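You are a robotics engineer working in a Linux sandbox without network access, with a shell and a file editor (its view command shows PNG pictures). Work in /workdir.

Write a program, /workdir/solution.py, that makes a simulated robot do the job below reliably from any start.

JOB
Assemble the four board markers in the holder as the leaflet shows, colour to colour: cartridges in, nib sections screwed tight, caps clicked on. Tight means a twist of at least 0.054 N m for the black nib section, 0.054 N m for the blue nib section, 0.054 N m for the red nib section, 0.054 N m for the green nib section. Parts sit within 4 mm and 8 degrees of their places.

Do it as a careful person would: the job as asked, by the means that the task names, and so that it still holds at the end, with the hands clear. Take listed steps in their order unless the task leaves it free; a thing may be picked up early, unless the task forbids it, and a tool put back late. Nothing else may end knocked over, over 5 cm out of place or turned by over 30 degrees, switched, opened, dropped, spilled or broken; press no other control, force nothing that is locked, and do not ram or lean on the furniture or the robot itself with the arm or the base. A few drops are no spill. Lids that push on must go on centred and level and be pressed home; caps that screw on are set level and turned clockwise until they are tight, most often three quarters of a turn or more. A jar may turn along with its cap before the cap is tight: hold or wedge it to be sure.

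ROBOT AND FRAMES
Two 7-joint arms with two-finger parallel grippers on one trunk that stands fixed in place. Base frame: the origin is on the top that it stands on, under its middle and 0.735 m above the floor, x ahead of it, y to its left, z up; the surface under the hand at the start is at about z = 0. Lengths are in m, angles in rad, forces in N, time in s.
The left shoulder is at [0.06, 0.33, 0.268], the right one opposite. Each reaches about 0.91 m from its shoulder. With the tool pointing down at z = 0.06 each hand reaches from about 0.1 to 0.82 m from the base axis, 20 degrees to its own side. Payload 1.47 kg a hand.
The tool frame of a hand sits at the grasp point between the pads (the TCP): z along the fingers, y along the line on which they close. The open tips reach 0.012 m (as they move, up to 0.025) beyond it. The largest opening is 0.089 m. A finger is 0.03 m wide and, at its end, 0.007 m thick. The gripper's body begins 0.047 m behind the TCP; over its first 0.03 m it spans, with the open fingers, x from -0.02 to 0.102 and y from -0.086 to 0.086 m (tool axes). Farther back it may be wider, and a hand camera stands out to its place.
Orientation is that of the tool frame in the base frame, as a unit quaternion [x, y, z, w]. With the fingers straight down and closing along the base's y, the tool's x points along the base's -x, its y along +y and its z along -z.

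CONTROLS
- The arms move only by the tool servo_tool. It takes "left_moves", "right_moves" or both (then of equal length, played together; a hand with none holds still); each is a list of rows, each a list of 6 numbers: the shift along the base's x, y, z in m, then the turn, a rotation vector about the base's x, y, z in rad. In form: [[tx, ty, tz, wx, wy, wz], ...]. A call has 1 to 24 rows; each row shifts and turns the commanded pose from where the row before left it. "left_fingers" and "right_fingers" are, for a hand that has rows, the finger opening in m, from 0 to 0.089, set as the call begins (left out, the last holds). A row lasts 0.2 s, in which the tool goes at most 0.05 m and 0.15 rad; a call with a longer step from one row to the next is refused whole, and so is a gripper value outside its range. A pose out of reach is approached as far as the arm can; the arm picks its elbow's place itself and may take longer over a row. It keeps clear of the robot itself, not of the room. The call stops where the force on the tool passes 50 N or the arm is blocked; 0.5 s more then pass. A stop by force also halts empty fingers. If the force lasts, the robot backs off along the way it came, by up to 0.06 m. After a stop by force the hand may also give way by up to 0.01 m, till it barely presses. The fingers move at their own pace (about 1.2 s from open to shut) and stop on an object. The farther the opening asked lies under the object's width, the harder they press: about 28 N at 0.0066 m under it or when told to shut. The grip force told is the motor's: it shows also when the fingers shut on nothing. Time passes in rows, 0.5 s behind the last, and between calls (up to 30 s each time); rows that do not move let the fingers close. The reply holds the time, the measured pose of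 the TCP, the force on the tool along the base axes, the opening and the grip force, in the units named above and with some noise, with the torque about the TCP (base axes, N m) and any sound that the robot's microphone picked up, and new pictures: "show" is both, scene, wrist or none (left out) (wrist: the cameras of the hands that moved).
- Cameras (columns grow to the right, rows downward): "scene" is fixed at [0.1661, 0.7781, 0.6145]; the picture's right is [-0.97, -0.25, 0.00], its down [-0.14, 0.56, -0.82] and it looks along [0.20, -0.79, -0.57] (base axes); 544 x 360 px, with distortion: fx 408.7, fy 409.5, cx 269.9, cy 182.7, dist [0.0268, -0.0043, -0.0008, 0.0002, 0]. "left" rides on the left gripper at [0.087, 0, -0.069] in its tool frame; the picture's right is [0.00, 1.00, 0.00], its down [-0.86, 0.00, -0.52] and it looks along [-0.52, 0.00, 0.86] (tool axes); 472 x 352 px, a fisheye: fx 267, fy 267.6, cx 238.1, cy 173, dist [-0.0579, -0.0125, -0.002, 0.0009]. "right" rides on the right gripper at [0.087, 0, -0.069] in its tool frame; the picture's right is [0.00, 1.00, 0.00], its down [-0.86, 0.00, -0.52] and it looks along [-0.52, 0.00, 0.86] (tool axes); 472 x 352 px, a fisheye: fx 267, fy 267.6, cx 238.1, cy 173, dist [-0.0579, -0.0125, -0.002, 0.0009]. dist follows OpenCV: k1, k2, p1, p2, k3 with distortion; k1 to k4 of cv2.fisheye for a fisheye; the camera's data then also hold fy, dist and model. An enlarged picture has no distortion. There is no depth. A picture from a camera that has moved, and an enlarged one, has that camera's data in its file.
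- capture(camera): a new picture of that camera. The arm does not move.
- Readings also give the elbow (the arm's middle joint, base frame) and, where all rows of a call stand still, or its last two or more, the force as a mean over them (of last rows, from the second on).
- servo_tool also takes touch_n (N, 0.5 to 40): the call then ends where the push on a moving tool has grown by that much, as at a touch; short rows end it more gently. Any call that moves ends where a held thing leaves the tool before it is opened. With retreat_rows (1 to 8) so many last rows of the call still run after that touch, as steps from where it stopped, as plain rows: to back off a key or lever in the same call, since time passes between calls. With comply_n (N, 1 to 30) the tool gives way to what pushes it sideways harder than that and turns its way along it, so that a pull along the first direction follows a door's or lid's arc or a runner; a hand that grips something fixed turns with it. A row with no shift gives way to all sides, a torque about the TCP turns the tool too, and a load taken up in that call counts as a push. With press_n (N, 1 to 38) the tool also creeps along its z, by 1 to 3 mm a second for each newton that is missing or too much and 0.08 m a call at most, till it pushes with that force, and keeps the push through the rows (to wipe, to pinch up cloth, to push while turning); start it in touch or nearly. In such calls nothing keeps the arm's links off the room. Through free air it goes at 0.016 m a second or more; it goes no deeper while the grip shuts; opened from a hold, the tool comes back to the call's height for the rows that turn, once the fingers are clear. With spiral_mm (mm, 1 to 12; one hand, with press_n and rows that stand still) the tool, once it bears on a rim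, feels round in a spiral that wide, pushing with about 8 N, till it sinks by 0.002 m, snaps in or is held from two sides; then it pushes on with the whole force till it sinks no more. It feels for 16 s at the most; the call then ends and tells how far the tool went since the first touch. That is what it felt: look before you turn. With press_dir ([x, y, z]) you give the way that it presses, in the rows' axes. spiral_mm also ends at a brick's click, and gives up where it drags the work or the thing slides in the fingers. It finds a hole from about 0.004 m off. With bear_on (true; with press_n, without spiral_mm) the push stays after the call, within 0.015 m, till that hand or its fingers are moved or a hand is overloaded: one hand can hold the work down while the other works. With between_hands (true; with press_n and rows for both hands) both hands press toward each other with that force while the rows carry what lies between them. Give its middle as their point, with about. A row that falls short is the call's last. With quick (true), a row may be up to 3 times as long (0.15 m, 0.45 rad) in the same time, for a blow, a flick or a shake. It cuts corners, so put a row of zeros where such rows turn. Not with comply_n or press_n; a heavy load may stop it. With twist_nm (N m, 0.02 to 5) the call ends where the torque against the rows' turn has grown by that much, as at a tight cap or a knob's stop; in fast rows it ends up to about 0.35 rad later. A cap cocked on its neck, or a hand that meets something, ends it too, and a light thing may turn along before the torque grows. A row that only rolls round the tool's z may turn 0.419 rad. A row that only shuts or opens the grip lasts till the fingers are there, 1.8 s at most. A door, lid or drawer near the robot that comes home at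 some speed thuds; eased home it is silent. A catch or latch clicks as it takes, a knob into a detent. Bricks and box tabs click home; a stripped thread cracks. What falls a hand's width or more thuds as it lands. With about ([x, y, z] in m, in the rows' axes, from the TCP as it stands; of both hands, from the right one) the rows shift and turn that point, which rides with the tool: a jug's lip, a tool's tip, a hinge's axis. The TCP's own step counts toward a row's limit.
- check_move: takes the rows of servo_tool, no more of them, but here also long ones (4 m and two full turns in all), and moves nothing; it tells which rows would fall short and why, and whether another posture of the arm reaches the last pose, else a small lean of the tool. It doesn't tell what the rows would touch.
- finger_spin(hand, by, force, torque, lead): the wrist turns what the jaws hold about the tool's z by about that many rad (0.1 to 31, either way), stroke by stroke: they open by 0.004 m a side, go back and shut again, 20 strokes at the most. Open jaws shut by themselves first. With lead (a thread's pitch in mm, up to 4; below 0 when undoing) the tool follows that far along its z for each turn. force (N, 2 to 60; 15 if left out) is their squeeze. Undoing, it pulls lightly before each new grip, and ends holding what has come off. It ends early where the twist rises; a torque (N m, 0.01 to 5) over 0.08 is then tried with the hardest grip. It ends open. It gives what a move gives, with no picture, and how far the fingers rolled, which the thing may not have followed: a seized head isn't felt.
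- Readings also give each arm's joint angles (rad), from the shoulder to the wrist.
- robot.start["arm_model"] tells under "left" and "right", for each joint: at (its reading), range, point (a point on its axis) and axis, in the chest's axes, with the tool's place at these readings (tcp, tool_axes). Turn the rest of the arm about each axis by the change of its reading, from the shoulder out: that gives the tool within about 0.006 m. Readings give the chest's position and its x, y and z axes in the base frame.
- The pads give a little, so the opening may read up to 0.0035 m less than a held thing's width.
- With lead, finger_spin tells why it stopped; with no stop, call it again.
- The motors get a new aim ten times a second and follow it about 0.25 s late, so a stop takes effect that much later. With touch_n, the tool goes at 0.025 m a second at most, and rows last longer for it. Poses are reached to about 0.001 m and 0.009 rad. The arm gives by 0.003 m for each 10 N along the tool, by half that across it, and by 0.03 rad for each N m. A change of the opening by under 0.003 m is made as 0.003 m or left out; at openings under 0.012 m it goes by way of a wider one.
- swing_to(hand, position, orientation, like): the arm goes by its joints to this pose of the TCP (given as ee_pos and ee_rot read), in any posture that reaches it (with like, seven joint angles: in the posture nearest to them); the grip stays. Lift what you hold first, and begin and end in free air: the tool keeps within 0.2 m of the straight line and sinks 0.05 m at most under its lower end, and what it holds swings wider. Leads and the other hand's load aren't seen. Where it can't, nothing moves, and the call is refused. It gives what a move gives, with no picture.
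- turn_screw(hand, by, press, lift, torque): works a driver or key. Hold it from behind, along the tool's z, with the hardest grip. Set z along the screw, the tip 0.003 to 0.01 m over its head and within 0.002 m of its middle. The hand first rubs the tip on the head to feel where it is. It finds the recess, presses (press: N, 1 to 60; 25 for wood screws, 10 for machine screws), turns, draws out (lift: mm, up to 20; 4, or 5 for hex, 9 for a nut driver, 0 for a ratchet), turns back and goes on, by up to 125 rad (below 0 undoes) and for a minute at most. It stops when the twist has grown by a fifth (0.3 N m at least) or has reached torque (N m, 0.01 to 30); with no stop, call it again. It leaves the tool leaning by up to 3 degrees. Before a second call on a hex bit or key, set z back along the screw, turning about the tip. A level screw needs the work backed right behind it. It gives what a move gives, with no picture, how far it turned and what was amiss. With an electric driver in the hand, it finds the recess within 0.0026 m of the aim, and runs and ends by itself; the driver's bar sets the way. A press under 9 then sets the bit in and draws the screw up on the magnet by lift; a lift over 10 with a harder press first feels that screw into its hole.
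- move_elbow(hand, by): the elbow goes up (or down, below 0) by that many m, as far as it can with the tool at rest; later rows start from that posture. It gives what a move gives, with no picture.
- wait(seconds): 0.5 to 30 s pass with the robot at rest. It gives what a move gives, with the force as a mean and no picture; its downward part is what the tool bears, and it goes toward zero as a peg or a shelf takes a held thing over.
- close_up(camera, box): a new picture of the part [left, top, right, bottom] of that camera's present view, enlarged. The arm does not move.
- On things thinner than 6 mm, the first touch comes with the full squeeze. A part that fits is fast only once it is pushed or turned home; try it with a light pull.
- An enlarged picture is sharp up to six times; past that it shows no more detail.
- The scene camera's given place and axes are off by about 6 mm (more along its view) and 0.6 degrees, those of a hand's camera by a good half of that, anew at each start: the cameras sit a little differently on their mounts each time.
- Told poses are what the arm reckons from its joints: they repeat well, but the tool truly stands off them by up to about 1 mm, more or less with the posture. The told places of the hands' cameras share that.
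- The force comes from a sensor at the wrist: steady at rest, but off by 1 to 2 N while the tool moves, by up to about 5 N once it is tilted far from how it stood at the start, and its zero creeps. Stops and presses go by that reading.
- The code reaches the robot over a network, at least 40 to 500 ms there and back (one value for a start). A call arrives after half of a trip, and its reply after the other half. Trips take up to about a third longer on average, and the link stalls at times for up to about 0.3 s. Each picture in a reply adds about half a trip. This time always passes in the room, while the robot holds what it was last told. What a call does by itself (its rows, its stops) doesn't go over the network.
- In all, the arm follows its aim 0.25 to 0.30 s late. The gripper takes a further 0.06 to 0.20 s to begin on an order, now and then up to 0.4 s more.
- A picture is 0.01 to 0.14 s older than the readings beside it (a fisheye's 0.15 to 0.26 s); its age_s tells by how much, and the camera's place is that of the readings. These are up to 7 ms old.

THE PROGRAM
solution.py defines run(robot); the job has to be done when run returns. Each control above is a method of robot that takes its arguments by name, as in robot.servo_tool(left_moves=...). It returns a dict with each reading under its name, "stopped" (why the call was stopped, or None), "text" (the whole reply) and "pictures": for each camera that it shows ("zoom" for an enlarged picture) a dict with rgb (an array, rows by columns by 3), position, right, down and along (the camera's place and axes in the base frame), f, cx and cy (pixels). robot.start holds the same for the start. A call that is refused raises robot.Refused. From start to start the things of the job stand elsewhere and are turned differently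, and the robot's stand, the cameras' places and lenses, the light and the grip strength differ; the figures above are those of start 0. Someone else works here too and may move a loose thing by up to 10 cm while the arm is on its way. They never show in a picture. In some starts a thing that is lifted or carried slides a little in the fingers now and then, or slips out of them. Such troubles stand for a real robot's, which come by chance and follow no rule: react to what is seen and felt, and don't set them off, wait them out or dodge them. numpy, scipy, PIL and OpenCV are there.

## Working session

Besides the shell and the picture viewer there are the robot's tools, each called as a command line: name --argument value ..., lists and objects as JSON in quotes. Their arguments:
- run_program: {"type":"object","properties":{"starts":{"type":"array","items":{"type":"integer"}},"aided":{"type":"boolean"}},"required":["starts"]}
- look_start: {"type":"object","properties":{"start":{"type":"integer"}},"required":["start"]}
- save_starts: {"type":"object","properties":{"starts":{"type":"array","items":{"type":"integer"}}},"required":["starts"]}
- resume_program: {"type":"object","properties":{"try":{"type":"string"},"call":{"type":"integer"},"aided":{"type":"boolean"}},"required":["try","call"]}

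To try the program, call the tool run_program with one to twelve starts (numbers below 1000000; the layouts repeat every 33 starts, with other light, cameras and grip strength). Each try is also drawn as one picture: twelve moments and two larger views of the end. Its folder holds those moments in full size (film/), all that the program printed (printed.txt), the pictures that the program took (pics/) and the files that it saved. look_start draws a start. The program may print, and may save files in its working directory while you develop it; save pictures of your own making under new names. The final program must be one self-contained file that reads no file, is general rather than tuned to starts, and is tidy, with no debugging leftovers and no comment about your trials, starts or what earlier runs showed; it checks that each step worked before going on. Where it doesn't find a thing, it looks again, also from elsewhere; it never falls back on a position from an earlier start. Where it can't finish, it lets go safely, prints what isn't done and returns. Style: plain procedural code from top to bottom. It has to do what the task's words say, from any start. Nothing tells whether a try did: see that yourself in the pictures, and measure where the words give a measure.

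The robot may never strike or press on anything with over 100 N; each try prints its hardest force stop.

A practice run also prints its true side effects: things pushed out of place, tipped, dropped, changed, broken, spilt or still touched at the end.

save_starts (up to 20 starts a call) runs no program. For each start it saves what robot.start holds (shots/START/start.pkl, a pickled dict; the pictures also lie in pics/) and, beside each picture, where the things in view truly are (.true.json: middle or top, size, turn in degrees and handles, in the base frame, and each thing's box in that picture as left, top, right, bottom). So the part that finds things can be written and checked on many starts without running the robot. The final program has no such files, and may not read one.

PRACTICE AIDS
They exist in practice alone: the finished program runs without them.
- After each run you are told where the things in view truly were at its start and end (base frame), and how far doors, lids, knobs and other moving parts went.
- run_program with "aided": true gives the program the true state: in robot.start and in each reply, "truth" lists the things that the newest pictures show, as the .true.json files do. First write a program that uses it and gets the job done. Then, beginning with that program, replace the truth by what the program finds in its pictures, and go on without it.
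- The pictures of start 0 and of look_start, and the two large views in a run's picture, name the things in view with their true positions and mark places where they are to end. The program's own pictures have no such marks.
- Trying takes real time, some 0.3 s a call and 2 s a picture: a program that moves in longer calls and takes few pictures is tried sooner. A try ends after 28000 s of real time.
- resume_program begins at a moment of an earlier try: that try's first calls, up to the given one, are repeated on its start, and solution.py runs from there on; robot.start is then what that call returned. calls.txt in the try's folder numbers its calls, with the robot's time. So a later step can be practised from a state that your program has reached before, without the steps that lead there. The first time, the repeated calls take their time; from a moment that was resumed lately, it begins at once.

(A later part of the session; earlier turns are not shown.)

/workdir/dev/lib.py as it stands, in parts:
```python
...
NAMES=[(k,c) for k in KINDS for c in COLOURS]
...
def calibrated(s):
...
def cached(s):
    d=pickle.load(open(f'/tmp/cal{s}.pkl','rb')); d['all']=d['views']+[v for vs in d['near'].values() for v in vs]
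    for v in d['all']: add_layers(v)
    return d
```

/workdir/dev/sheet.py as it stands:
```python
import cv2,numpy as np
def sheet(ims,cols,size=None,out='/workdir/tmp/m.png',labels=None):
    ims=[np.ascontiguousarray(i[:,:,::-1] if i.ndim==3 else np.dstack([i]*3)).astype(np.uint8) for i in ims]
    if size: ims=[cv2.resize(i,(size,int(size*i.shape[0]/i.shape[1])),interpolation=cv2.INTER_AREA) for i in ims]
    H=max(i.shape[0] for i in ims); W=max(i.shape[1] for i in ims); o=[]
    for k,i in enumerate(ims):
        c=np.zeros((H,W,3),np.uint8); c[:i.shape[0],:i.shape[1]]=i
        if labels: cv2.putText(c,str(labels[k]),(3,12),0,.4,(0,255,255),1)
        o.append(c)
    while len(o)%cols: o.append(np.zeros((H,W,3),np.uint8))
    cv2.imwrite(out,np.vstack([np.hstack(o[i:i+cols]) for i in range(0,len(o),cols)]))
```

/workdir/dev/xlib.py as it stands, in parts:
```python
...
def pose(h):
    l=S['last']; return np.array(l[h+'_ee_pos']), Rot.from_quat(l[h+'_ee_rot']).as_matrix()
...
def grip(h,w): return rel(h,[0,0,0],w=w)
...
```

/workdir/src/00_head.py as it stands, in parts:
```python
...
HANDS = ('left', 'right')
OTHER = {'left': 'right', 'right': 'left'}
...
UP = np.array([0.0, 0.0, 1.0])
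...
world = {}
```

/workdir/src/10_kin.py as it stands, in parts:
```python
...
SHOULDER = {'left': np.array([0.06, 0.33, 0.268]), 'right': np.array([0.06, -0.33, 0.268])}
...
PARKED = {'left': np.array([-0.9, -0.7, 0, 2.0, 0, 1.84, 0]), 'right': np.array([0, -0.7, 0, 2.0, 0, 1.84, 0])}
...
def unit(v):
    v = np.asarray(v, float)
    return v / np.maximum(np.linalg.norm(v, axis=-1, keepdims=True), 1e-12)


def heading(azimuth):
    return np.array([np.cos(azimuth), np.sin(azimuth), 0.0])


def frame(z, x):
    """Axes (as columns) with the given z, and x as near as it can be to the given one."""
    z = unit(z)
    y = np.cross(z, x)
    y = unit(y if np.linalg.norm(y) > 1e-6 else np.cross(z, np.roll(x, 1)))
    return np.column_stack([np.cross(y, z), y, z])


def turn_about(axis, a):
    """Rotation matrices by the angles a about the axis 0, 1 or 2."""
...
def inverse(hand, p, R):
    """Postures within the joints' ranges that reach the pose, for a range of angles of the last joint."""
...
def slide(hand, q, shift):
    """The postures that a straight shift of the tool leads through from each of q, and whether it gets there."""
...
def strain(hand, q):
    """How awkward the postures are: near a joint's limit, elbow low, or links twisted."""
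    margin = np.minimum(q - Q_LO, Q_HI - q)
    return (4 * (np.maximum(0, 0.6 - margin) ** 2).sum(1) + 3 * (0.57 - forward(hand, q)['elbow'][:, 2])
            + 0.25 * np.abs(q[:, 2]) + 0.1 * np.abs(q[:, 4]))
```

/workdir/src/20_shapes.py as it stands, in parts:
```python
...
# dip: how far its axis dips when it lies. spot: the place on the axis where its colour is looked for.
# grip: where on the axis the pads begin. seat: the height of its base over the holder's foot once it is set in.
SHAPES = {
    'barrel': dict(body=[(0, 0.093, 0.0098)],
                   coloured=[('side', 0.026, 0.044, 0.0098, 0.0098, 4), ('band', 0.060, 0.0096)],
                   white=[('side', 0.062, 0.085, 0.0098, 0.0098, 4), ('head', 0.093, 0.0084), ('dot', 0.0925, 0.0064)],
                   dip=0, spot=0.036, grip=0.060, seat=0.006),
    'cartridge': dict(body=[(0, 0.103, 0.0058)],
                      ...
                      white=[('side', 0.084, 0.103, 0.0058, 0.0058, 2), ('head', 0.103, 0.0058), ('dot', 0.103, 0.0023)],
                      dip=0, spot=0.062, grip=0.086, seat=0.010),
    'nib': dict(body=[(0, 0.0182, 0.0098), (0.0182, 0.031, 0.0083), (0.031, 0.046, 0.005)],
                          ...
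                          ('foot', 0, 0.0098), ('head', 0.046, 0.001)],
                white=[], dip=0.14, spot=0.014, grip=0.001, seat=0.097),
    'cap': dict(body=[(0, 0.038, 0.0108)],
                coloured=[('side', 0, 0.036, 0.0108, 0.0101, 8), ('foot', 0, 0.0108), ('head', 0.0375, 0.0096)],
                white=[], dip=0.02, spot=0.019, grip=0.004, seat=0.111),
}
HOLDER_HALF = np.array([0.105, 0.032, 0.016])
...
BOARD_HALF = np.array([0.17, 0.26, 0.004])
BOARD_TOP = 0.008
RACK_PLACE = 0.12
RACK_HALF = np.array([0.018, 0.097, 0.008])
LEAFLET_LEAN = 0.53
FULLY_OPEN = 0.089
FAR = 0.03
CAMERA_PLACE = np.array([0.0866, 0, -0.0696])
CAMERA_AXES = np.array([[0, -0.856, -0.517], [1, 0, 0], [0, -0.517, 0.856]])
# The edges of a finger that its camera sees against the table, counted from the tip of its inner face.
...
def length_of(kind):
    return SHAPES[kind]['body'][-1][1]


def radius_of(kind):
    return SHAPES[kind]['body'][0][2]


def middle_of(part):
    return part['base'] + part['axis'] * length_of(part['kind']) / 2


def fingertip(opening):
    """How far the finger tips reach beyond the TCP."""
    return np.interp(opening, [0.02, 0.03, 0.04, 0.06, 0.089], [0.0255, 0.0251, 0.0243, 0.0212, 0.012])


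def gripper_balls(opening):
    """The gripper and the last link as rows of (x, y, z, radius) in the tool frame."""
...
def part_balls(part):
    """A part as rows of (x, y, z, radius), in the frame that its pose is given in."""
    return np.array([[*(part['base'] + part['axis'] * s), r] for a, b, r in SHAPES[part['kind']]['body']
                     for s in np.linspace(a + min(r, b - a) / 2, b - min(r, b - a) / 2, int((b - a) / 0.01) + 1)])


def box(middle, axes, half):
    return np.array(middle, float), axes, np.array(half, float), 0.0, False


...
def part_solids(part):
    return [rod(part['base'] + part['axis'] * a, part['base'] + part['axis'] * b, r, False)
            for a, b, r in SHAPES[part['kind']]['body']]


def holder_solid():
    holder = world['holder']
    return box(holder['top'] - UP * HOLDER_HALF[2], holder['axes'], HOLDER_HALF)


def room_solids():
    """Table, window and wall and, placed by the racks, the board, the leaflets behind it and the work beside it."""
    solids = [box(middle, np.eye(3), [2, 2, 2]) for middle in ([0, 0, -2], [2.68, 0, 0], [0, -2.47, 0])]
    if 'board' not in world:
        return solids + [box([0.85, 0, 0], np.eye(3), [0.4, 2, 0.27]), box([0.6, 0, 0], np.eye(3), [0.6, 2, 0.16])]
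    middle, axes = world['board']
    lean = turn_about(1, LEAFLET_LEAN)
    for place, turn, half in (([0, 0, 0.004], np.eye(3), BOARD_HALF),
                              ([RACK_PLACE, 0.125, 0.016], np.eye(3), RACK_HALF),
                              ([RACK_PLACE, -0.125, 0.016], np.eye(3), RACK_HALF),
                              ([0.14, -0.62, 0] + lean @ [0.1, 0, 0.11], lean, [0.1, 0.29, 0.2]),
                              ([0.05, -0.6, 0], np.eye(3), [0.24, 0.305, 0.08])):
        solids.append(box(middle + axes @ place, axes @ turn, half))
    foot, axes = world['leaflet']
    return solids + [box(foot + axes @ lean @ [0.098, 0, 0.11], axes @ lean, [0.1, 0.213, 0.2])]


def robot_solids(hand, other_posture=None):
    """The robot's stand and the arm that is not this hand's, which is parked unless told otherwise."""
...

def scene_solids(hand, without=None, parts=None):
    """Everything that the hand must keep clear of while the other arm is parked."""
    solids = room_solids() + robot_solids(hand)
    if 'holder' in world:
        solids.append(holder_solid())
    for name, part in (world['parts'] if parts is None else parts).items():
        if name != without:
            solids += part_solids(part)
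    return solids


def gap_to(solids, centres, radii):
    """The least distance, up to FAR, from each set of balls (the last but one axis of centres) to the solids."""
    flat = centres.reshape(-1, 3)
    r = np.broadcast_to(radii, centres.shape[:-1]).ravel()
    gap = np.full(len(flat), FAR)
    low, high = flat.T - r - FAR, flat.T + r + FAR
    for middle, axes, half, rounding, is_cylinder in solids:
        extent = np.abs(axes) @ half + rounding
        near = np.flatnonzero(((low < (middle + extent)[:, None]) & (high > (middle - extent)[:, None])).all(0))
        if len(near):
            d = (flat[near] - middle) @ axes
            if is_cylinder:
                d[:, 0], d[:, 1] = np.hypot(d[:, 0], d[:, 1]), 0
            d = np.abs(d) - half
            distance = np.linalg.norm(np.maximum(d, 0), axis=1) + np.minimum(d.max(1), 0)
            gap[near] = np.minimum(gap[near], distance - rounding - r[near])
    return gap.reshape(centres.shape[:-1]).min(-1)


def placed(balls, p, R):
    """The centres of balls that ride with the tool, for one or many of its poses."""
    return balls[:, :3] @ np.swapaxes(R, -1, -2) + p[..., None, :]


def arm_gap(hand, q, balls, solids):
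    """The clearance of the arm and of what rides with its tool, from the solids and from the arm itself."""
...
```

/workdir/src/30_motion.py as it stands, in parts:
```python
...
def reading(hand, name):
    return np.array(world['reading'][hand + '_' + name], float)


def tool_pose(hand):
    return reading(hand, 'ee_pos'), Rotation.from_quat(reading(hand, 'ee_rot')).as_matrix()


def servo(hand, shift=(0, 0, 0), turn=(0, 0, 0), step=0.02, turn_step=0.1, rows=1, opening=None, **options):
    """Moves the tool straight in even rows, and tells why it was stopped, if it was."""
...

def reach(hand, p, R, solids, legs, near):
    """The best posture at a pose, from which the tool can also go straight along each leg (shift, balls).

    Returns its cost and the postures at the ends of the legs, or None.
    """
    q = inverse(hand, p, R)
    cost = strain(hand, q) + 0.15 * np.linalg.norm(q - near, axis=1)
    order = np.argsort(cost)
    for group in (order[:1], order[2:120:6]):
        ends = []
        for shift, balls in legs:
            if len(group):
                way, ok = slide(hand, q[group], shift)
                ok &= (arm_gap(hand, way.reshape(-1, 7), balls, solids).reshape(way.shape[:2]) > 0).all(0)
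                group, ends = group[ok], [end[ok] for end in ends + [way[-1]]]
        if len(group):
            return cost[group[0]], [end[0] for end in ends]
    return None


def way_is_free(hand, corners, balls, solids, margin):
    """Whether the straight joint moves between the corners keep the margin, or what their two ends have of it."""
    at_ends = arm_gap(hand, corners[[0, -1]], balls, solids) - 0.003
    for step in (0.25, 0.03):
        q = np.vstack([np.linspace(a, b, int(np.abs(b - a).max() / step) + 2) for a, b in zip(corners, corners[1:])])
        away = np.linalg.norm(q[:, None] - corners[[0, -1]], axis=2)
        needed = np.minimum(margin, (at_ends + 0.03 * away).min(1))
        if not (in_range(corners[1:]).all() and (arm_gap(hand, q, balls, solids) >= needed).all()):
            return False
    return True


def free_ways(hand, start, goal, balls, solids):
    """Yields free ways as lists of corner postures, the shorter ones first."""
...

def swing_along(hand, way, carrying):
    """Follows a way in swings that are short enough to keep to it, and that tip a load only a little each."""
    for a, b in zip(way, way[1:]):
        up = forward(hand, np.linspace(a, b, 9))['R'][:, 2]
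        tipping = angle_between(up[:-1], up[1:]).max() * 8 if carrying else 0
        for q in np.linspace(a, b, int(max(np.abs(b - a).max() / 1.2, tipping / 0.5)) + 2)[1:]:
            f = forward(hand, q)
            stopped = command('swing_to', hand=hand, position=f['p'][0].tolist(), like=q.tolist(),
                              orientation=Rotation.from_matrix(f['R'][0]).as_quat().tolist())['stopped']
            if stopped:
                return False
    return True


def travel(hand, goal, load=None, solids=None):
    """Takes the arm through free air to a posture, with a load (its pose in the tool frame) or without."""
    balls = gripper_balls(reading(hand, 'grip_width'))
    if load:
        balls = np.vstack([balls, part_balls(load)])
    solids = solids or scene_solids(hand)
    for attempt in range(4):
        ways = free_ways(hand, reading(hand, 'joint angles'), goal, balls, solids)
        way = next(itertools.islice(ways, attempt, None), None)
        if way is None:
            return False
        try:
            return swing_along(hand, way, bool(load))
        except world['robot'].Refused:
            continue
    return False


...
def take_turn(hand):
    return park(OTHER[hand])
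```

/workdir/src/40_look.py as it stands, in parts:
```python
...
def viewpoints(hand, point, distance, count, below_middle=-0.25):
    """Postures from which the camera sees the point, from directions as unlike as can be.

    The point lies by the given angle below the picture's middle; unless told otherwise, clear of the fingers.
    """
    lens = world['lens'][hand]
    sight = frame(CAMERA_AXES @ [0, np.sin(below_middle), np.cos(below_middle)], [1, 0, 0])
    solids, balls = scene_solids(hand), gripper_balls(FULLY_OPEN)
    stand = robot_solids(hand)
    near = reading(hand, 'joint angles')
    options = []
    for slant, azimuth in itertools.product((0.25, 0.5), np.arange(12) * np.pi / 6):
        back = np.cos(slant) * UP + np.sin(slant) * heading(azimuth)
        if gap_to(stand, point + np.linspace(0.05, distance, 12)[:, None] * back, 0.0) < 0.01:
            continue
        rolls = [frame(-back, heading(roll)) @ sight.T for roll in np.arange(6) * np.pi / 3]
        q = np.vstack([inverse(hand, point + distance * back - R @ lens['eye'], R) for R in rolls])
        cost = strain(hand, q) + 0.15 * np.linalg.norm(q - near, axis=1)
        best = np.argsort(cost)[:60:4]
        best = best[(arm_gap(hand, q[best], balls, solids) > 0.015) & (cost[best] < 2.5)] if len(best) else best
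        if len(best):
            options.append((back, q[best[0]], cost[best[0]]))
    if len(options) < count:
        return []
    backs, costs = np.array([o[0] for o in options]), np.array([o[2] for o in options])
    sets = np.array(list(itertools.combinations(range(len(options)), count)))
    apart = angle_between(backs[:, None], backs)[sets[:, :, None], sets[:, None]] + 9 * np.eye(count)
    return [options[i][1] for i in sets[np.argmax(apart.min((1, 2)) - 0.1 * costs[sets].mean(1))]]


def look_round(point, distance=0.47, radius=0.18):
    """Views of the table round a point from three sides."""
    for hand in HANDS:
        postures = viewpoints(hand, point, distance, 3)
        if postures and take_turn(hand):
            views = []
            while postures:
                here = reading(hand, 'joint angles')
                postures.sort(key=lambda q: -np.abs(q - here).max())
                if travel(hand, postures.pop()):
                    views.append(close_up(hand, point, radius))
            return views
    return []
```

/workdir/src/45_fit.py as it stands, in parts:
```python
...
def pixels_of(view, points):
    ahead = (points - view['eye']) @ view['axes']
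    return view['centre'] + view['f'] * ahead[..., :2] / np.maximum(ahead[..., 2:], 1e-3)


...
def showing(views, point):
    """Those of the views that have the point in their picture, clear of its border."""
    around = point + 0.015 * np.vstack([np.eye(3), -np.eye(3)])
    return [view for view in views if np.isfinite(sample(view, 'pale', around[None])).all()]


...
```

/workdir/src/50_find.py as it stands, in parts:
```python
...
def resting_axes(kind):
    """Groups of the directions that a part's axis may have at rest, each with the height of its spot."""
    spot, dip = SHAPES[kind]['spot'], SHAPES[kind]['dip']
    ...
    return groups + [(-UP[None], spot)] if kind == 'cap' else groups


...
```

```bash
cd /workdir; python3 - <<'E'
import re
def sub(f,a,b,n=1):
    s=open(f).read(); assert a in s,(f,a); open(f,'w').write(s.replace(a,b,n))
f='src/20_shapes.py'
sub(f,"dip=0, spot=0.062, grip=0.086, seat=0.010)","dip=0, spot=0.062, grip=(0.091, 0.103), seat=0.010, entry=0.089)")
sub(f,"dip=0, spot=0.036, grip=0.060, seat=0.006)","dip=0, spot=0.036, grip=(0.060, 0.085), seat=0.006, entry=0.026)")
sub(f,"dip=0.14, spot=0.014, grip=0.001, seat=0.097)","dip=0.14, spot=0.014, grip=(0.001, 0.018), seat=0.097, entry=0.016)")
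sub(f,"dip=0.02, spot=0.019, grip=0.004, seat=0.111)","dip=0.02, spot=0.019, grip=(0.002, 0.024), seat=0.111, entry=0.026)")
sub(f,"# grip: where on the axis the pads begin. seat: the height of its base over the holder's foot once it is set in.",
"# grip: the stretch of the axis that the pads hold. seat: the height of its base over the holder's foot once it is\n#     set in. entry: how far above that it first meets what it goes into or onto.")
sub(f,"""RACK_PLACE = 0.12
""","""RACK_PLACE = 0.12
RACK_SLOTS = np.array([-0.2, -0.15, -0.1, -0.05, 0.05, 0.1, 0.15, 0.2])
""")
sub(f,"FAR = 0.03\n","FAR = 0.03\nTALLEST = 0.16\n")
sub(f,"return solids + [box([0.85, 0, 0], np.eye(3), [0.4, 2, 0.27]), box([0.6, 0, 0], np.eye(3), [0.6, 2, 0.16])]","return solids + [box([0.85, 0, 0], np.eye(3), [0.4, 2, 0.27])]")
s=open(f).read()
a=s.index('def scene_solids'); b=s.index('def gap_to')
s=s[:a]+'''def thing_solids(without=None):
    """The holder and the parts, as far as their places are known."""
    solids = [holder_solid()] if 'holder' in world else []
    return solids + [solid for name, part in world['parts'].items() if name != without for solid in part_solids(part)]


def air_solids(hand):
    """What a travelling arm keeps clear of: it stays above all loose things, wherever they may be by now."""
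    return room_solids() + robot_solids(hand) + [box([0.5, 0, 0], np.eye(3), [0.6, 2, TALLEST])]


'''+s[b:]
s=s.replace('''def box(middle''','''def in_base_frame(load, p, R):
    """A held part's pose for a pose of the tool."""
    return dict(load, base=p + R @ load['base'], axis=R @ load['axis'])


def box(middle''')
open(f,'w').write(s)

f='src/30_motion.py'
s=open(f).read()
a=s.index('def reach'); b=s.index('def way_is_free')
s=s[:a]+'''def tool_balls(hand):
    """The gripper as it is now, with what it holds."""
    balls, load = gripper_balls(reading(hand, 'grip_width')), world['held'][hand]
    return np.vstack([balls, part_balls(load)]) if load else balls


def way_up(balls, p, R):
    """The shift that takes the balls above all loose things."""
    return UP * max(TALLEST + 0.015 - (placed(balls, p, R)[:, 2] - balls[:, 3]).min(), 0.001)


def rise_clear(hand):
    """Lifts the tool straight up, above all loose things."""
    return not servo(hand, way_up(tool_balls(hand), *tool_pose(hand)))


'''+s[b:]
a=s.index('def travel'); 
s=s[:a]+'''def travel(hand, goal, solids=()):
    """Takes the arm through free air to a posture, and tells whether it got there."""
    balls, solids = tool_balls(hand), air_solids(hand) + list(solids)
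    for attempt in range(4):
        ways = free_ways(hand, reading(hand, 'joint angles'), goal, balls, solids)
        way = next(itertools.islice(ways, attempt, None), None)
        if way is None:
            return False
        try:
            return swing_along(hand, way)
        except world['robot'].Refused:
            continue
    return False


def park(hand):
    """Takes an arm out of the way, minding the other one where it really is."""
    if np.abs(reading(hand, 'joint angles') - PARKED[hand]).max() < 0.25:
        return True
    return travel(hand, PARKED[hand], robot_solids(hand, reading(OTHER[hand], 'joint angles')))


def go_to(hand, posture):
    """Takes an arm to a posture, once the other one is parked."""
    return park(OTHER[hand]) and travel(hand, posture)
'''
s=s.replace("def swing_along(hand, way, carrying):","def swing_along(hand, way):").replace("* 8 if carrying else 0","* 8 if world['held'][hand] else 0")
open(f,'w').write(s)

f='src/40_look.py'
sub(f,"""    solids, balls = scene_solids(hand), gripper_balls(FULLY_OPEN)
    stand = robot_solids(hand)
""","""    solids, balls = air_solids(hand), tool_balls(hand)
    stand, things = robot_solids(hand), room_solids() + thing_solids()
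""")
sub(f,"""        if gap_to(stand, point + np.linspace(0.05, distance, 12)[:, None] * back, 0.0) < 0.01:
            continue
""","""        line = point + np.linspace(0.03, distance, 40)[:, None] * back
        if gap_to(stand, line, 0.0) < 0.01:
            continue
""")
sub(f,"options.append((back, q[best[0]], cost[best[0]]))","options.append((back, q[best[0]], cost[best[0]] + 10 * (gap_to(things, line, 0.0) < 0.012)))")
sub(f,"""        if postures and take_turn(hand):
""","""        if postures:
""")
sub(f,"if travel(hand, postures.pop()):","if go_to(hand, postures.pop()):")
E
cat > src/60_plan.py <<'E'
# ---------------------------------------------------------------- planning how to take and put a part
def side_grip(kind, slant, side, depth):
    """A part's pose in the tool frame when the pads hold it by its sides, with the cost of that grip.

    The tool's z is slanted from the part's axis, the camera is on one side or the other, and the leading corner of
    the pads reaches beyond the axis by the depth.
    """
    tip, (first, last) = fingertip(2 * radius_of(kind)), SHAPES[kind]['grip']
    axis = np.array([side * np.sin(slant), 0, -np.cos(slant)])
    beyond = np.array([side * np.cos(slant), 0, np.sin(slant)])
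    corner = np.array([0.015 * side * (1 if slant < 1.6 else -1), 0, tip])
    line = corner - depth * beyond + np.outer(np.arange(-0.05, 0.05, 0.0002), axis)
    on_pad = line[(np.abs(line[:, 0]) <= 0.015) & (np.abs(line[:, 2] - tip + 0.019) <= 0.019)]
    held = min(len(on_pad) * 0.0002, last - first)
    cost = 0.03 / held + 0.003 / depth + (0.5 * slant if length_of(kind) > 0.05 else 0) + 0.3 * (side > 0)
    return dict(kind=kind, base=on_pad[0] - axis * first, axis=axis, width=2 * radius_of(kind), cost=cost)


def grips(kind):
    """The ways to hold a part, in groups of which the first that has room is the best. A cap's ends will also do."""
    depths = (0.015, 0.009, 0.008, 0.007, 0.006, 0.005, 0.004, 0.003)
    groups = [[side_grip(kind, slant, side, depth) for depth in depths]
              for slant in np.radians(np.arange(0, 140, 15)) for side in (-1, 1)]
    if kind == 'cap':
        length = length_of(kind)
        groups.append([dict(kind=kind, base=np.array([x, -length / 2, fingertip(length) - 0.008]),
                            axis=np.array([0, 1.0, 0]), width=length, cost=4) for x in (0, -0.005, 0.005, -0.01, 0.01)])
    return groups


def stances(load, pose):
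    """The tool's poses, with the jaws closing level, that have the load at a pose."""
    R = (frame(pose['axis'], np.cross(UP, pose['axis']) + [1e-4, 0, 0]) @ turn_about(2, np.arange(24) * np.pi / 12)
         @ frame(load['axis'], [0, 1, 0]).T)
    R = R[np.abs(R[:, 2, 1]) < 0.1]
    return pose['base'] - R @ load['base'], R


def room_for_fingers(opening, p, R, solids):
    """The gap round the open gripper at each pose; nothing where it would touch, even what lies beneath it."""
    balls = gripper_balls(opening)
    centres, radii = placed(balls, p, R), balls[:, 3] + 0.003 * (balls[:, 3] > 0.015)
    return np.where(gap_to(solids, centres, radii) > 0.0008, gap_to(solids, centres + 0.003 * UP, radii), 0)


def come_down(hand, p, R, balls, load, solids):
    """The cost of the best posture at a pose, and the posture in free air straight above it, or None."""
    lift = way_up(np.vstack([balls, part_balls(load)]) if load else balls, p, R)
    q = inverse(hand, p, R)
    cost = strain(hand, q) + 0.1 * np.linalg.norm(q - reading(hand, 'joint angles'), axis=1)
    order = np.argsort(cost)
    for group in (order[:1], order[2:120:8]):
        if len(group):
            way, ok = slide(hand, q[group], lift)
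            way = np.concatenate([q[None, group], way])
            ok &= (arm_gap(hand, way.reshape(-1, 7), balls, solids).reshape(way.shape[:2]) > 0).all(0)
            if ok.any():
                return cost[group[ok][0]] + strain(hand, way[-1, ok])[0], way[-1, ok][0]
    return None


def best_stance(hand, load, pose, name):
    """How the hand best comes to have the load at a pose, or None: tool pose, opening and the posture above it."""
    solids = room_solids() + robot_solids(hand) + thing_solids(name) + part_solids(pose)
    p, R = stances(load, pose)
    if not len(p):
        return None
    openings = load['width'] + np.array([0.016, 0.010, 0.006, 0.003])
    rooms = np.array([np.minimum(room_for_fingers(opening, p, R, solids), 0.0037) for opening in openings])
    options = []
    for i in np.flatnonzero(rooms.max(0) > 0.001):
        opening = openings[rooms[:, i].argmax()]
        found = come_down(hand, p[i], R[i], gripper_balls(opening), load, solids)
        if found:
            options.append(dict(p=p[i], R=R[i], opening=opening, above=found[1], cost=found[0] + 0.005 / rooms[:, i].max()))
    return min(options, key=lambda option: option['cost'], default=None)


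def ways_to_take(hand, part):
    """Yields grips on a part, the firmer ones first, each with the hand's stance for it."""
    for group in sorted(grips(part['kind']), key=lambda group: group[0]['cost']):
        for load in group:
            stance = best_stance(hand, load, part, (part['kind'], part['colour']))
            if stance:
                yield dict(load, colour=part['colour']), stance
                break


def plan_move(part, goal):
    """The hand, the grip and the stance with which a part is best taken to be put at the goal, or None."""
    plans = []
    for hand in HANDS:
        for load, stance in ways_to_take(hand, part):
            at_goal = best_stance(hand, load, goal, (part['kind'], part['colour']))
            if at_goal:
                cost = load['cost'] + stance['cost'] + at_goal['cost'] + (hand == 'right')
                plans.append(dict(hand=hand, load=load, stance=stance, cost=cost))
                if part['axis'][2] > 0.7:
                    break
        if plans and min(plan['cost'] for plan in plans) < 9:
            break
    return min(plans, key=lambda plan: plan['cost'], default=None)


def seat_pose(name):
    """Where a part stands once it is set in."""
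    kind, colour = name
    holder = world['holder']
    base = holder['top'] + holder['axes'][:, 0] * holder['holes'][colour] + UP * (SHAPES[kind]['seat'] - 2 * HOLDER_HALF[2])
    return dict(kind=kind, colour=colour, base=base, axis=UP)


def open_places(name):
    """Poses in which a part can lie in the open on the board, the most open ones first."""
    kind, colour = name
    middle, axes = world['board']
    grid = np.array([middle + axes @ [x, y, BOARD_TOP] for x in np.arange(-0.12, 0.06, 0.02) for y in np.arange(-0.2, 0.21, 0.02)])
    solids = thing_solids(name) + robot_solids('left')
    room = np.array([gap_to(solids, grid[:, None], radius) > 0 for radius in np.arange(0.02, 0.1, 0.01)]).sum(0)
    room = room - 20 * np.abs(np.linalg.norm(grid[:, :2] - SHOULDER['left'][:2], axis=1) - 0.33) - 100 * (room < 3)
    places = []
    for place in grid[np.argsort(-room)[:(room > -50).sum()]]:
        if all(np.linalg.norm(place - other) > 0.07 for other in places):
            places.append(place)
    return [dict(kind=kind, colour=colour, axis=axis,
                 base=place + UP * radius_of(kind) - axis * [1, 1, 0] * length_of(kind) / 2)
            for place in places[:4] for axis in resting_axes(kind)[0][0][::3]]
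E
cat > tmp/p1.py <<'E'
exec(open('/workdir/dev/lib.py').read())
def setup(s):
    h,b,L,parts=pickle.load(open(f'/workdir/tmp/found{s}.pkl','rb'))
    world.update(holder=h,board=b,leaflet=L,parts=parts,held=dict(left=None,right=None),reading={'left_joint angles':[0,-.5,0,1.8,0,1.5,0],'right_joint angles':PARKED['right']})
    for n,p in parts.items():
        if abs(p['axis'][2])<.7:
            on=(np.abs((middle_of(p)-b[0])@b[1])[:2]<BOARD_HALF[:2]).all()
            dip=SHAPES[n[0]]['dip']; a=unit(p['axis']*[1,1,0])*np.cos(dip)-UP*np.sin(dip)
            p['axis']=a; p['base']=p['base']*[1,1,0]+UP*(on*BOARD_TOP+radius_of(n[0])*np.cos(dip))
        else: p['axis']=UP*np.sign(p['axis'][2])
if __name__=='__main__':
  for s in map(int,sys.argv[1:]):
    setup(s); t0=time.time(); line=''
    for n in NAMES:
        part=world['parts'].get(n)
        if part is None: line+=' ?'; continue
        P=plan_move(part,seat_pose(n))
        if P: l=P['load']; line+=f" {P['hand'][0]}{np.degrees(np.arctan2(l['axis'][0],-l['axis'][2])):.0f}/{(P['stance']['opening']-l['width'])*1e3:.0f}:{P['cost']:.1f}"
        else: line+=f' NONE-{n[1]}-{n[0]}({len(list(ways_to_take("left",part)))},{len(list(ways_to_take("right",part)))})'
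        world['parts'][n]=seat_pose(n)
        if n[1]=='green': line+=' |'
    print(s,f'{time.time()-t0:.0f}s',line,flush=True)
E
export OMP_NUM_THREADS=1 OPENBLAS_NUM_THREADS=1; (python3 tmp/p1.py 1 2 4 5 6 7 8 9 10 11 > tmp/o1 2>&1 &  python3 tmp/p1.py 12 13 14 18 19 23 24 25 26 30 31 > tmp/o2 2>&1; wait); cat tmp/o1 tmp/o2
```

```text
1 17s  l-0/10:4.6 l-0/16:4.5 l-0/16:4.6 l-0/16:4.5 | l-0/16:5.9 l-0/16:6.1 l-0/16:5.9 l-0/16:6.0 | l-45/16:6.8 l-45/3:11.1 l60/16:8.2 l-75/16:8.9 | l75/10:6.6 l-75/16:8.0 l-60/16:5.9 l75/10:6.5 |
2 28s  l-0/10:6.8 l-0/16:5.5 l-0/16:4.9 l-0/16:4.6 | l-0/16:7.5 l-0/16:6.9 l-0/16:6.2 l-0/16:6.1 | l-75/16:8.4 l-75/16:6.3 l75/16:7.0 l75/16:7.0 | NONE-black-cap(0,0) NONE-blue-cap(0,0) NONE-red-cap(0,0) l60/16:6.4 |
4 24s  l-0/10:4.5 l-0/16:4.5 l-0/16:4.5 l-0/16:4.5 | l-0/16:5.9 l-0/16:6.1 l-0/16:5.9 l-0/16:6.0 | l-75/16:7.8 l-30/16:7.6 NONE-red-nib(6,6) l-75/16:7.2 | NONE-black-cap(4,1) l60/16:6.9 l-45/16:7.5 l-75/6:6.2 |
5 16s  l-0/10:5.4 l-0/16:5.1 l-0/16:4.8 l-0/16:4.6 | l-0/16:6.5 l-0/16:6.2 l-0/16:6.0 l-0/16:5.9 | l60/16:7.0 l-45/16:6.7 l75/16:7.4 l-60/16:7.4 | l-75/16:6.2 l-90/16:5.7 l-90/16:5.6 l-90/16:8.4 |
6 28s  l-0/16:4.5 l-0/16:4.6 l-0/16:4.8 l-0/16:5.1 | l-0/16:5.8 l-0/16:6.0 l-0/16:6.0 l-0/16:6.4 | NONE-black-nib(8,7) l-75/16:8.0 NONE-red-nib(2,0) l-75/16:6.5 | l-75/16:5.5 NONE-blue-cap(0,0) l-60/16:5.8 l-75/16:5.3 |
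7 21s  l-0/16:4.6 l-0/16:4.5 l-0/16:4.6 l-0/16:4.5 | l-0/16:5.9 l-0/16:6.0 l-0/16:5.8 l-0/16:6.0 | l-60/16:7.6 l-45/16:7.5 l-45/16:8.1 l-45/16:7.4 | l-75/16:7.4 NONE-blue-cap(1,0) l60/16:8.7 l-60/16:6.3 |
8 17s  l-0/16:4.6 l-0/16:4.5 l-0/16:4.6 l-0/16:4.5 | l-0/16:6.0 l-0/16:6.1 l-0/16:5.9 l-0/16:6.0 | l75/16:7.0 l60/16:7.3 l-75/16:7.2 l60/16:6.7 | l-90/16:5.3 l-60/16:6.3 l-75/16:8.7 l-75/16:5.6 |
9 25s  l-0/16:4.6 l-0/16:4.9 l-0/16:5.4 l-0/16:5.8 | l-0/16:5.9 l-0/16:6.3 l-0/16:6.4 l-0/16:7.0 | l-45/16:7.0 l75/16:7.2 l-75/16:6.0 l-75/16:6.7 | l-45/3:8.5 NONE-blue-cap(7,2) NONE-red-cap(4,1) l-90/16:6.4 |
10 28s  l-0/16:5.2 l-0/16:4.9 l-0/16:4.7 l-0/16:4.6 | l-0/16:6.4 l-0/16:6.3 l-0/16:5.8 l-0/16:5.9 | NONE-black-nib(0,0) l-60/16:6.9 NONE-red-nib(5,1) NONE-green-nib(0,0) | l-90/16:6.3 r75/16:11.0 l60/16:7.1 l-75/16:5.6 |
11 17s  l-0/16:4.7 l-0/16:4.6 l-0/16:4.5 l-0/16:4.6 | l-0/16:6.0 l-0/16:6.0 l-0/16:5.8 l-0/16:5.9 | l90/16:10.1 l-75/16:6.7 l-60/16:7.3 l60/16:8.2 | l-90/16:8.1 l-90/16:7.9 l-30/16:6.6 l-75/10:6.0 |
12 19s  l-0/16:4.5 l-0/16:4.5 l-0/16:4.8 l-0/16:4.5 | l-0/16:5.9 l-0/16:6.0 l-0/16:5.8 l-0/16:5.9 | NONE-black-nib(0,0) l60/16:7.5 l-45/16:7.6 l-75/16:7.4 | l60/16:7.0 l-30/16:6.7 l-60/16:6.7 l-60/16:5.6 |
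13 26s  l-0/10:4.7 l-0/16:4.6 l-0/16:4.6 l-0/16:4.6 | l-0/16:6.1 l-0/16:6.3 l-0/16:5.9 l-0/16:6.1 | l-75/16:7.2 l-75/16:7.6 l75/16:7.8 l60/16:6.6 | NONE-black-cap(0,0) l60/16:6.5 NONE-red-cap(0,0) l-75/16:10.0 |
14 25s  l-0/10:4.5 l-0/16:4.6 l-0/16:4.6 l-0/16:4.6 | l-0/16:6.0 l-0/16:6.2 l-0/16:5.9 l-0/16:6.0 | r-75/16:7.8 l-45/16:7.5 l-45/16:7.0 l-75/16:7.5 | l-75/16:8.4 NONE-blue-cap(1,1) NONE-red-cap(5,3) l-90/16:6.0 |
18 19s  l-0/10:4.8 l-0/16:4.8 l-0/16:4.7 l-0/16:4.6 | l-0/16:6.2 l-0/16:6.3 l-0/16:5.9 l-0/16:6.0 | l-30/16:7.4 l-75/16:6.9 NONE-red-nib(5,4) l-60/16:6.5 | l-90/16:6.2 l-90/16:6.3 l-60/10:7.0 l-90/10:5.5 |
19 19s  l-0/10:4.8 l-0/16:5.1 l-0/16:5.1 l-0/16:5.2 | l-0/16:6.0 l-0/16:6.1 l-0/16:6.3 l-0/16:6.4 | l-60/16:7.6 l-60/16:7.7 l-75/16:6.8 l-75/16:9.0 | l75/16:7.3 NONE-blue-cap(1,1) l-60/16:6.1 l-60/16:7.4 |
23 24s  l-0/16:5.4 l-0/16:4.9 l-0/16:4.5 l-0/16:4.9 | l-0/16:6.6 l-0/16:6.3 l-0/16:5.8 l-0/16:5.9 | l-45/16:6.9 NONE-blue-nib(0,0) l-75/10:7.2 NONE-green-nib(5,1) | l-90/16:5.6 l-60/10:6.0 l-75/16:5.4 l-90/16:5.5 |
24 24s  l-0/10:4.5 l-0/16:4.5 l-0/16:4.6 l-0/16:4.6 | l-0/16:6.0 l-0/16:6.2 l-0/16:5.9 l-0/16:6.0 | NONE-black-nib(1,1) NONE-blue-nib(0,0) l-60/16:7.3 l60/16:6.8 | l-75/16:5.5 l-75/10:7.4 l-60/16:8.3 l-75/16:6.1 |
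25 16s  l-0/10:4.6 l-0/16:4.7 l-0/16:4.7 l-0/16:4.8 | l-0/16:5.8 l-0/16:5.8 l-0/16:6.0 l-0/16:6.0 | l-45/16:8.1 l-60/10:10.4 l-75/16:7.6 l-75/16:6.3 | l75/16:8.6 l-60/16:7.0 l-60/16:7.0 l-90/16:8.6 |
26 22s  l-0/10:4.5 l-0/16:4.5 l-0/16:4.6 l-0/16:4.7 | l-0/16:5.9 l-0/16:6.1 l-0/16:5.9 l-0/16:6.1 | l-75/3:9.0 l-60/10:7.5 NONE-red-nib(0,0) NONE-green-nib(0,0) | l-45/16:6.9 l-75/16:7.5 l-75/16:5.7 l-45/16:7.4 |
30 19s  l-0/16:8.8 l-0/16:7.7 l-0/16:6.1 l-0/16:5.4 | l-0/16:8.9 l-0/16:7.8 l-0/16:7.2 l-0/16:6.5 | l90/16:10.4 l-45/16:6.7 l-75/16:7.3 l-75/16:6.0 | l-60/16:6.2 l-90/16:5.7 l-90/16:5.4 l-75/16:6.5 |
31 19s  l-0/16:4.6 l-0/16:4.5 l-0/16:4.5 l-0/16:4.5 | l-0/16:5.9 l-0/16:6.1 l-0/16:5.8 l-0/16:6.0 | l-75/16:8.5 l-45/16:7.2 l-75/16:7.2 l-60/16:7.2 | NONE-black-cap(1,1) l-75/16:7.9 l-75/16:6.2 l-75/16:5.6 |
```

```bash
cd /workdir; cat > tmp/p2.py <<'E'
__name__='x'; exec(open('/workdir/tmp/p1.py').read())
COL=dict(black=(0,0,0),blue=(255,80,0),red=(0,0,220),green=(0,160,0))
def topview(mark=(),k=760):
    im=np.full((int(.66*k),int(.7*k),3),255,np.uint8); y0=world['board'][0][1]+.35
    def px(p): return (int(round((y0-p[1])*k*16)),int(round((.64-p[0])*k*16)))
    def poly(c,ax,h,col):
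        cv2.polylines(im,[np.array([px(c+ax@[a*h[0],b*h[1],0]) for a,b in((1,1),(1,-1),(-1,-1),(-1,1))])],True,col,1,cv2.LINE_AA,4)
    m,ax=world['board']; poly(m,ax,BOARD_HALF,(180,180,180))
    for y in (.125,-.125): poly(m+ax@[RACK_PLACE,y,0],ax,RACK_HALF,(90,90,90))
    poly(world['holder']['top'],world['holder']['axes'],HOLDER_HALF,(0,0,0)); poly(*world['leaflet'],[.001,.213],(200,0,200))
    for c,r in ((SHOULDER['left'],.07),([0,0],.05)): cv2.circle(im,px(c),int(r*k*16),(150,150,150),1,cv2.LINE_AA,4)
    for n,p in world['parts'].items():
        if abs(p['axis'][2])>.7: cv2.circle(im,px(p['base']),int(radius_of(n[0])*k*16),COL[n[1]],-1 if p['axis'][2]>0 else 1,cv2.LINE_AA,4)
        else:
            for a,b,r in SHAPES[n[0]]['body']: poly(p['base']+p['axis']*(a+b)/2,frame(UP,p['axis']),[(b-a)/2,r],COL[n[1]])
            cv2.circle(im,px(p['base']),40,COL[n[1]],-1,cv2.LINE_AA,4)
        if n in mark: cv2.circle(im,px(middle_of(p)),int(.035*k*16),(0,200,255),1,cv2.LINE_AA,4)
    return im
if len(sys.argv)>1 and sys.argv[1]=='draw':
  ims=[]
  for a in sys.argv[2:]:
    s,*ms=a.split(','); setup(int(s)); im=topview([tuple(m.split('-')[::-1]) for m in ms]); cv2.putText(im,s,(5,25),0,.8,(0,0,0),2); ims.append(im)
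  while len(ims)%3: ims.append(ims[0]*0+255)
  cv2.imwrite('/workdir/tmp/m.png',np.vstack([np.hstack(ims[i:i+3]) for i in range(0,len(ims),3)]))
E
python3 tmp/p2.py draw 2,black-cap,blue-cap,red-cap 6,blue-cap,red-nib,black-nib 10,black-nib,green-nib,red-nib 12,black-nib 13,black-cap,red-cap 23,blue-nib,green-nib 24,blue-nib,black-nib 26,red-nib,green-nib 4,red-nib,black-cap
```

```text
(no output)
```

View /workdir/tmp/m.png

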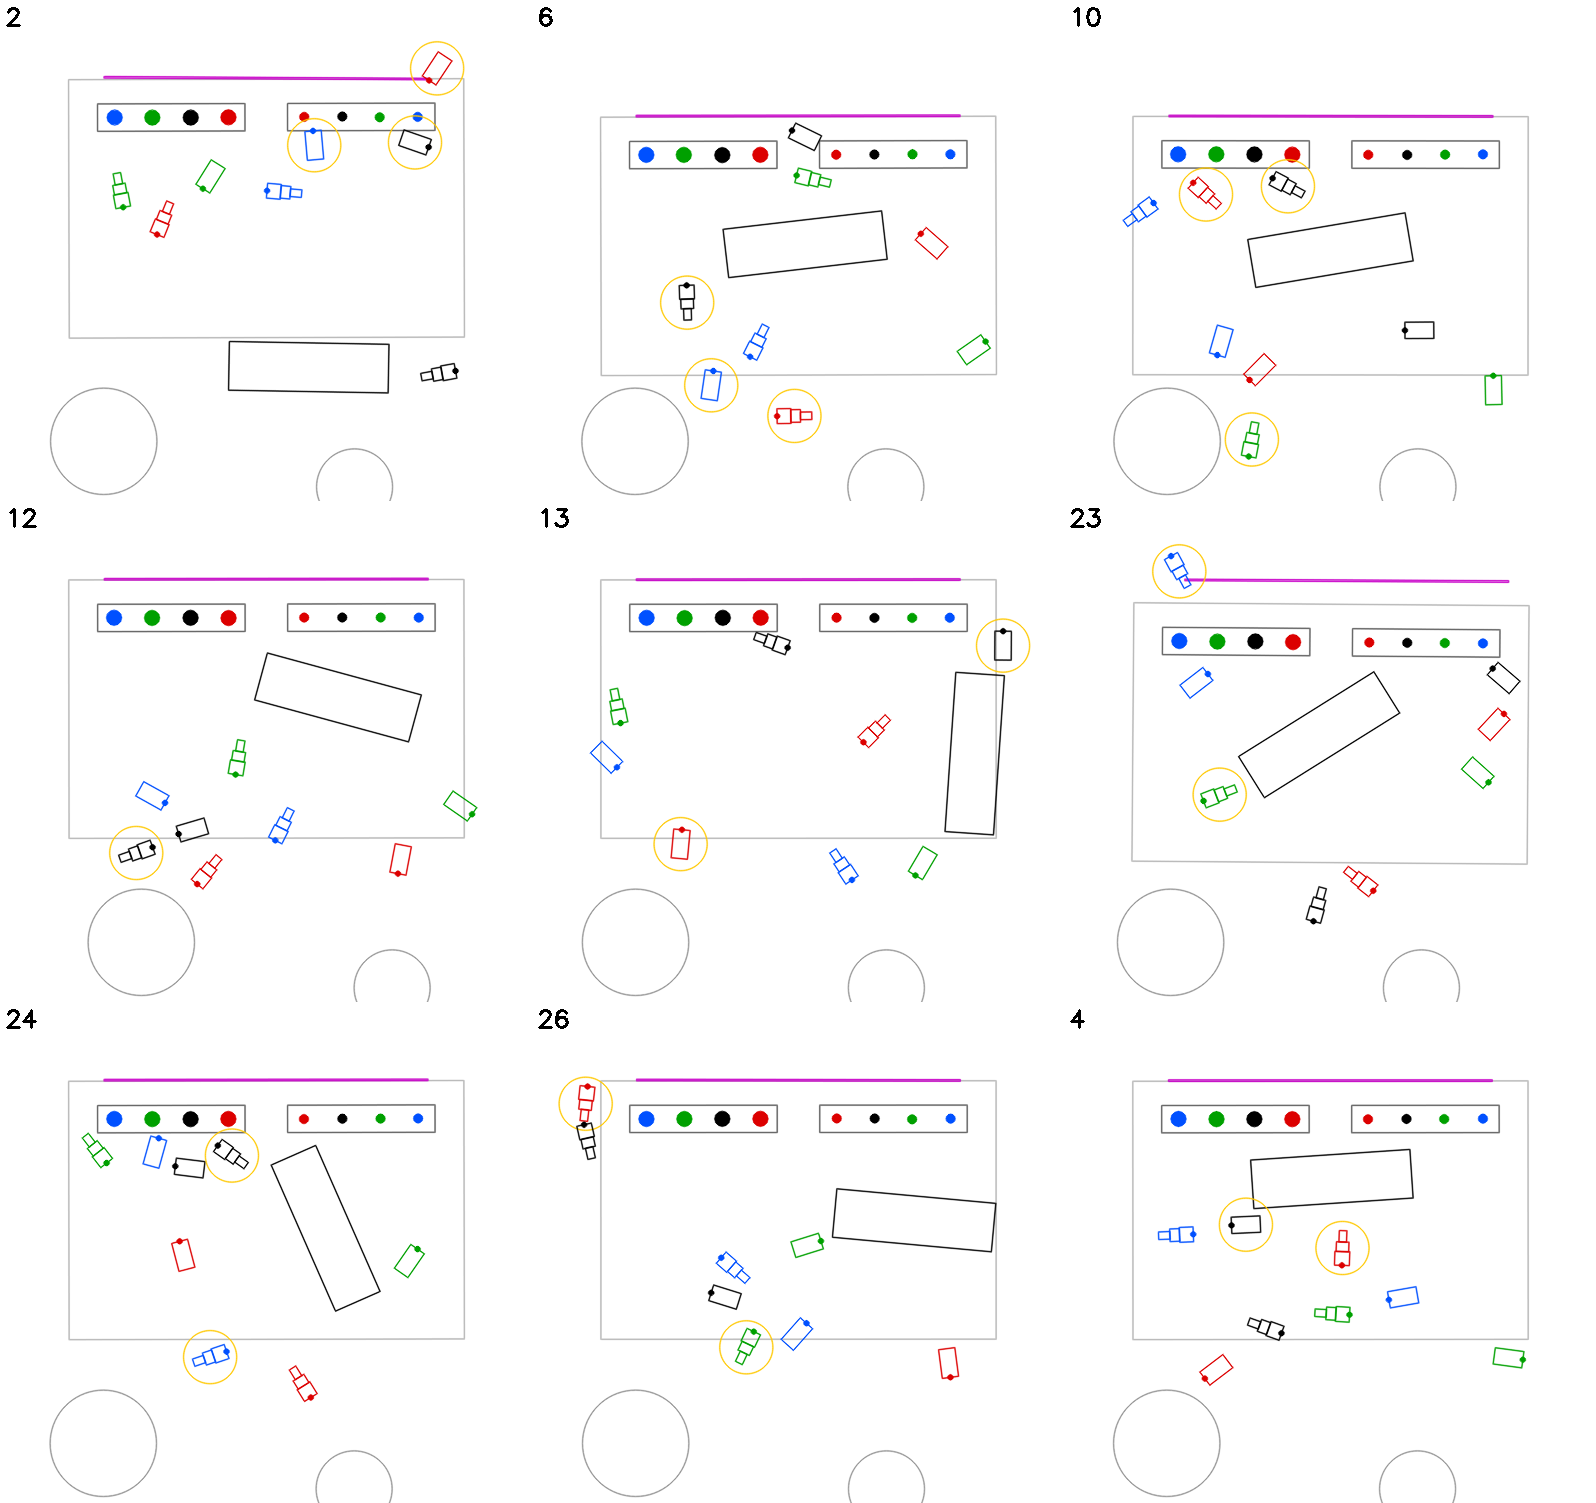

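```bash
cd /workdir
cat > tmp/p3.py <<'E'
__name__='x'; exec(open('/workdir/tmp/p1.py').read())
rows=[]
for a in sys.argv[1:]:
    s,m=a.split(','); n=tuple(m.split('-')[::-1]); setup(int(s)); d=cached(int(s)) if os.path.exists(f'/tmp/cal{s}.pkl') else calibrated(int(s)); p=world['parts'][n]
    vs=showing(d['all'],middle_of(p))[:5]; ims=[]
    for v in vs:
        m=middle_of(p); u=pixels_of(v,m); size=320; k=size/2/(.07*v['f']/((m-v['eye'])@v['axes'])[2])
        M=np.array([[k,0,size/2-k*u[0]],[0,k,size/2-k*u[1]]]); im=cv2.warpAffine(v['rgb'],M,(size,size),flags=cv2.INTER_CUBIC)
        im=((im/255.)**.7*255).astype('uint8')
        foot,ax=world['leaflet']; P=[foot+ax@turn_about(1,LEAFLET_LEAN)@[0,y,z] for y in (-.21,.21) for z in np.arange(0,.1,.01)]+[foot+ax@[0,y,0] for y in np.arange(-.21,.21,.01)]
        P+=[SHOULDER['left']*[1,1,0]+.07*heading(t) for t in np.arange(0,6.3,.15)]
        for q in pixels_of(v,np.array(P))@M[:,:2].T+M[:,2]: cv2.circle(im,tuple(q.round().astype(int).tolist()),1,(255,255,0),-1)
        ims.append(im)
    while len(ims)<5: ims.append(ims[0]*0)
    rows.append(np.hstack(ims))
cv2.imwrite('/workdir/tmp/m.png',np.vstack(rows)[:,:,::-1])
E
python3 tmp/p3.py 2,red-cap 23,blue-nib 10,green-nib 26,red-nib
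```

```text
(no output)
```

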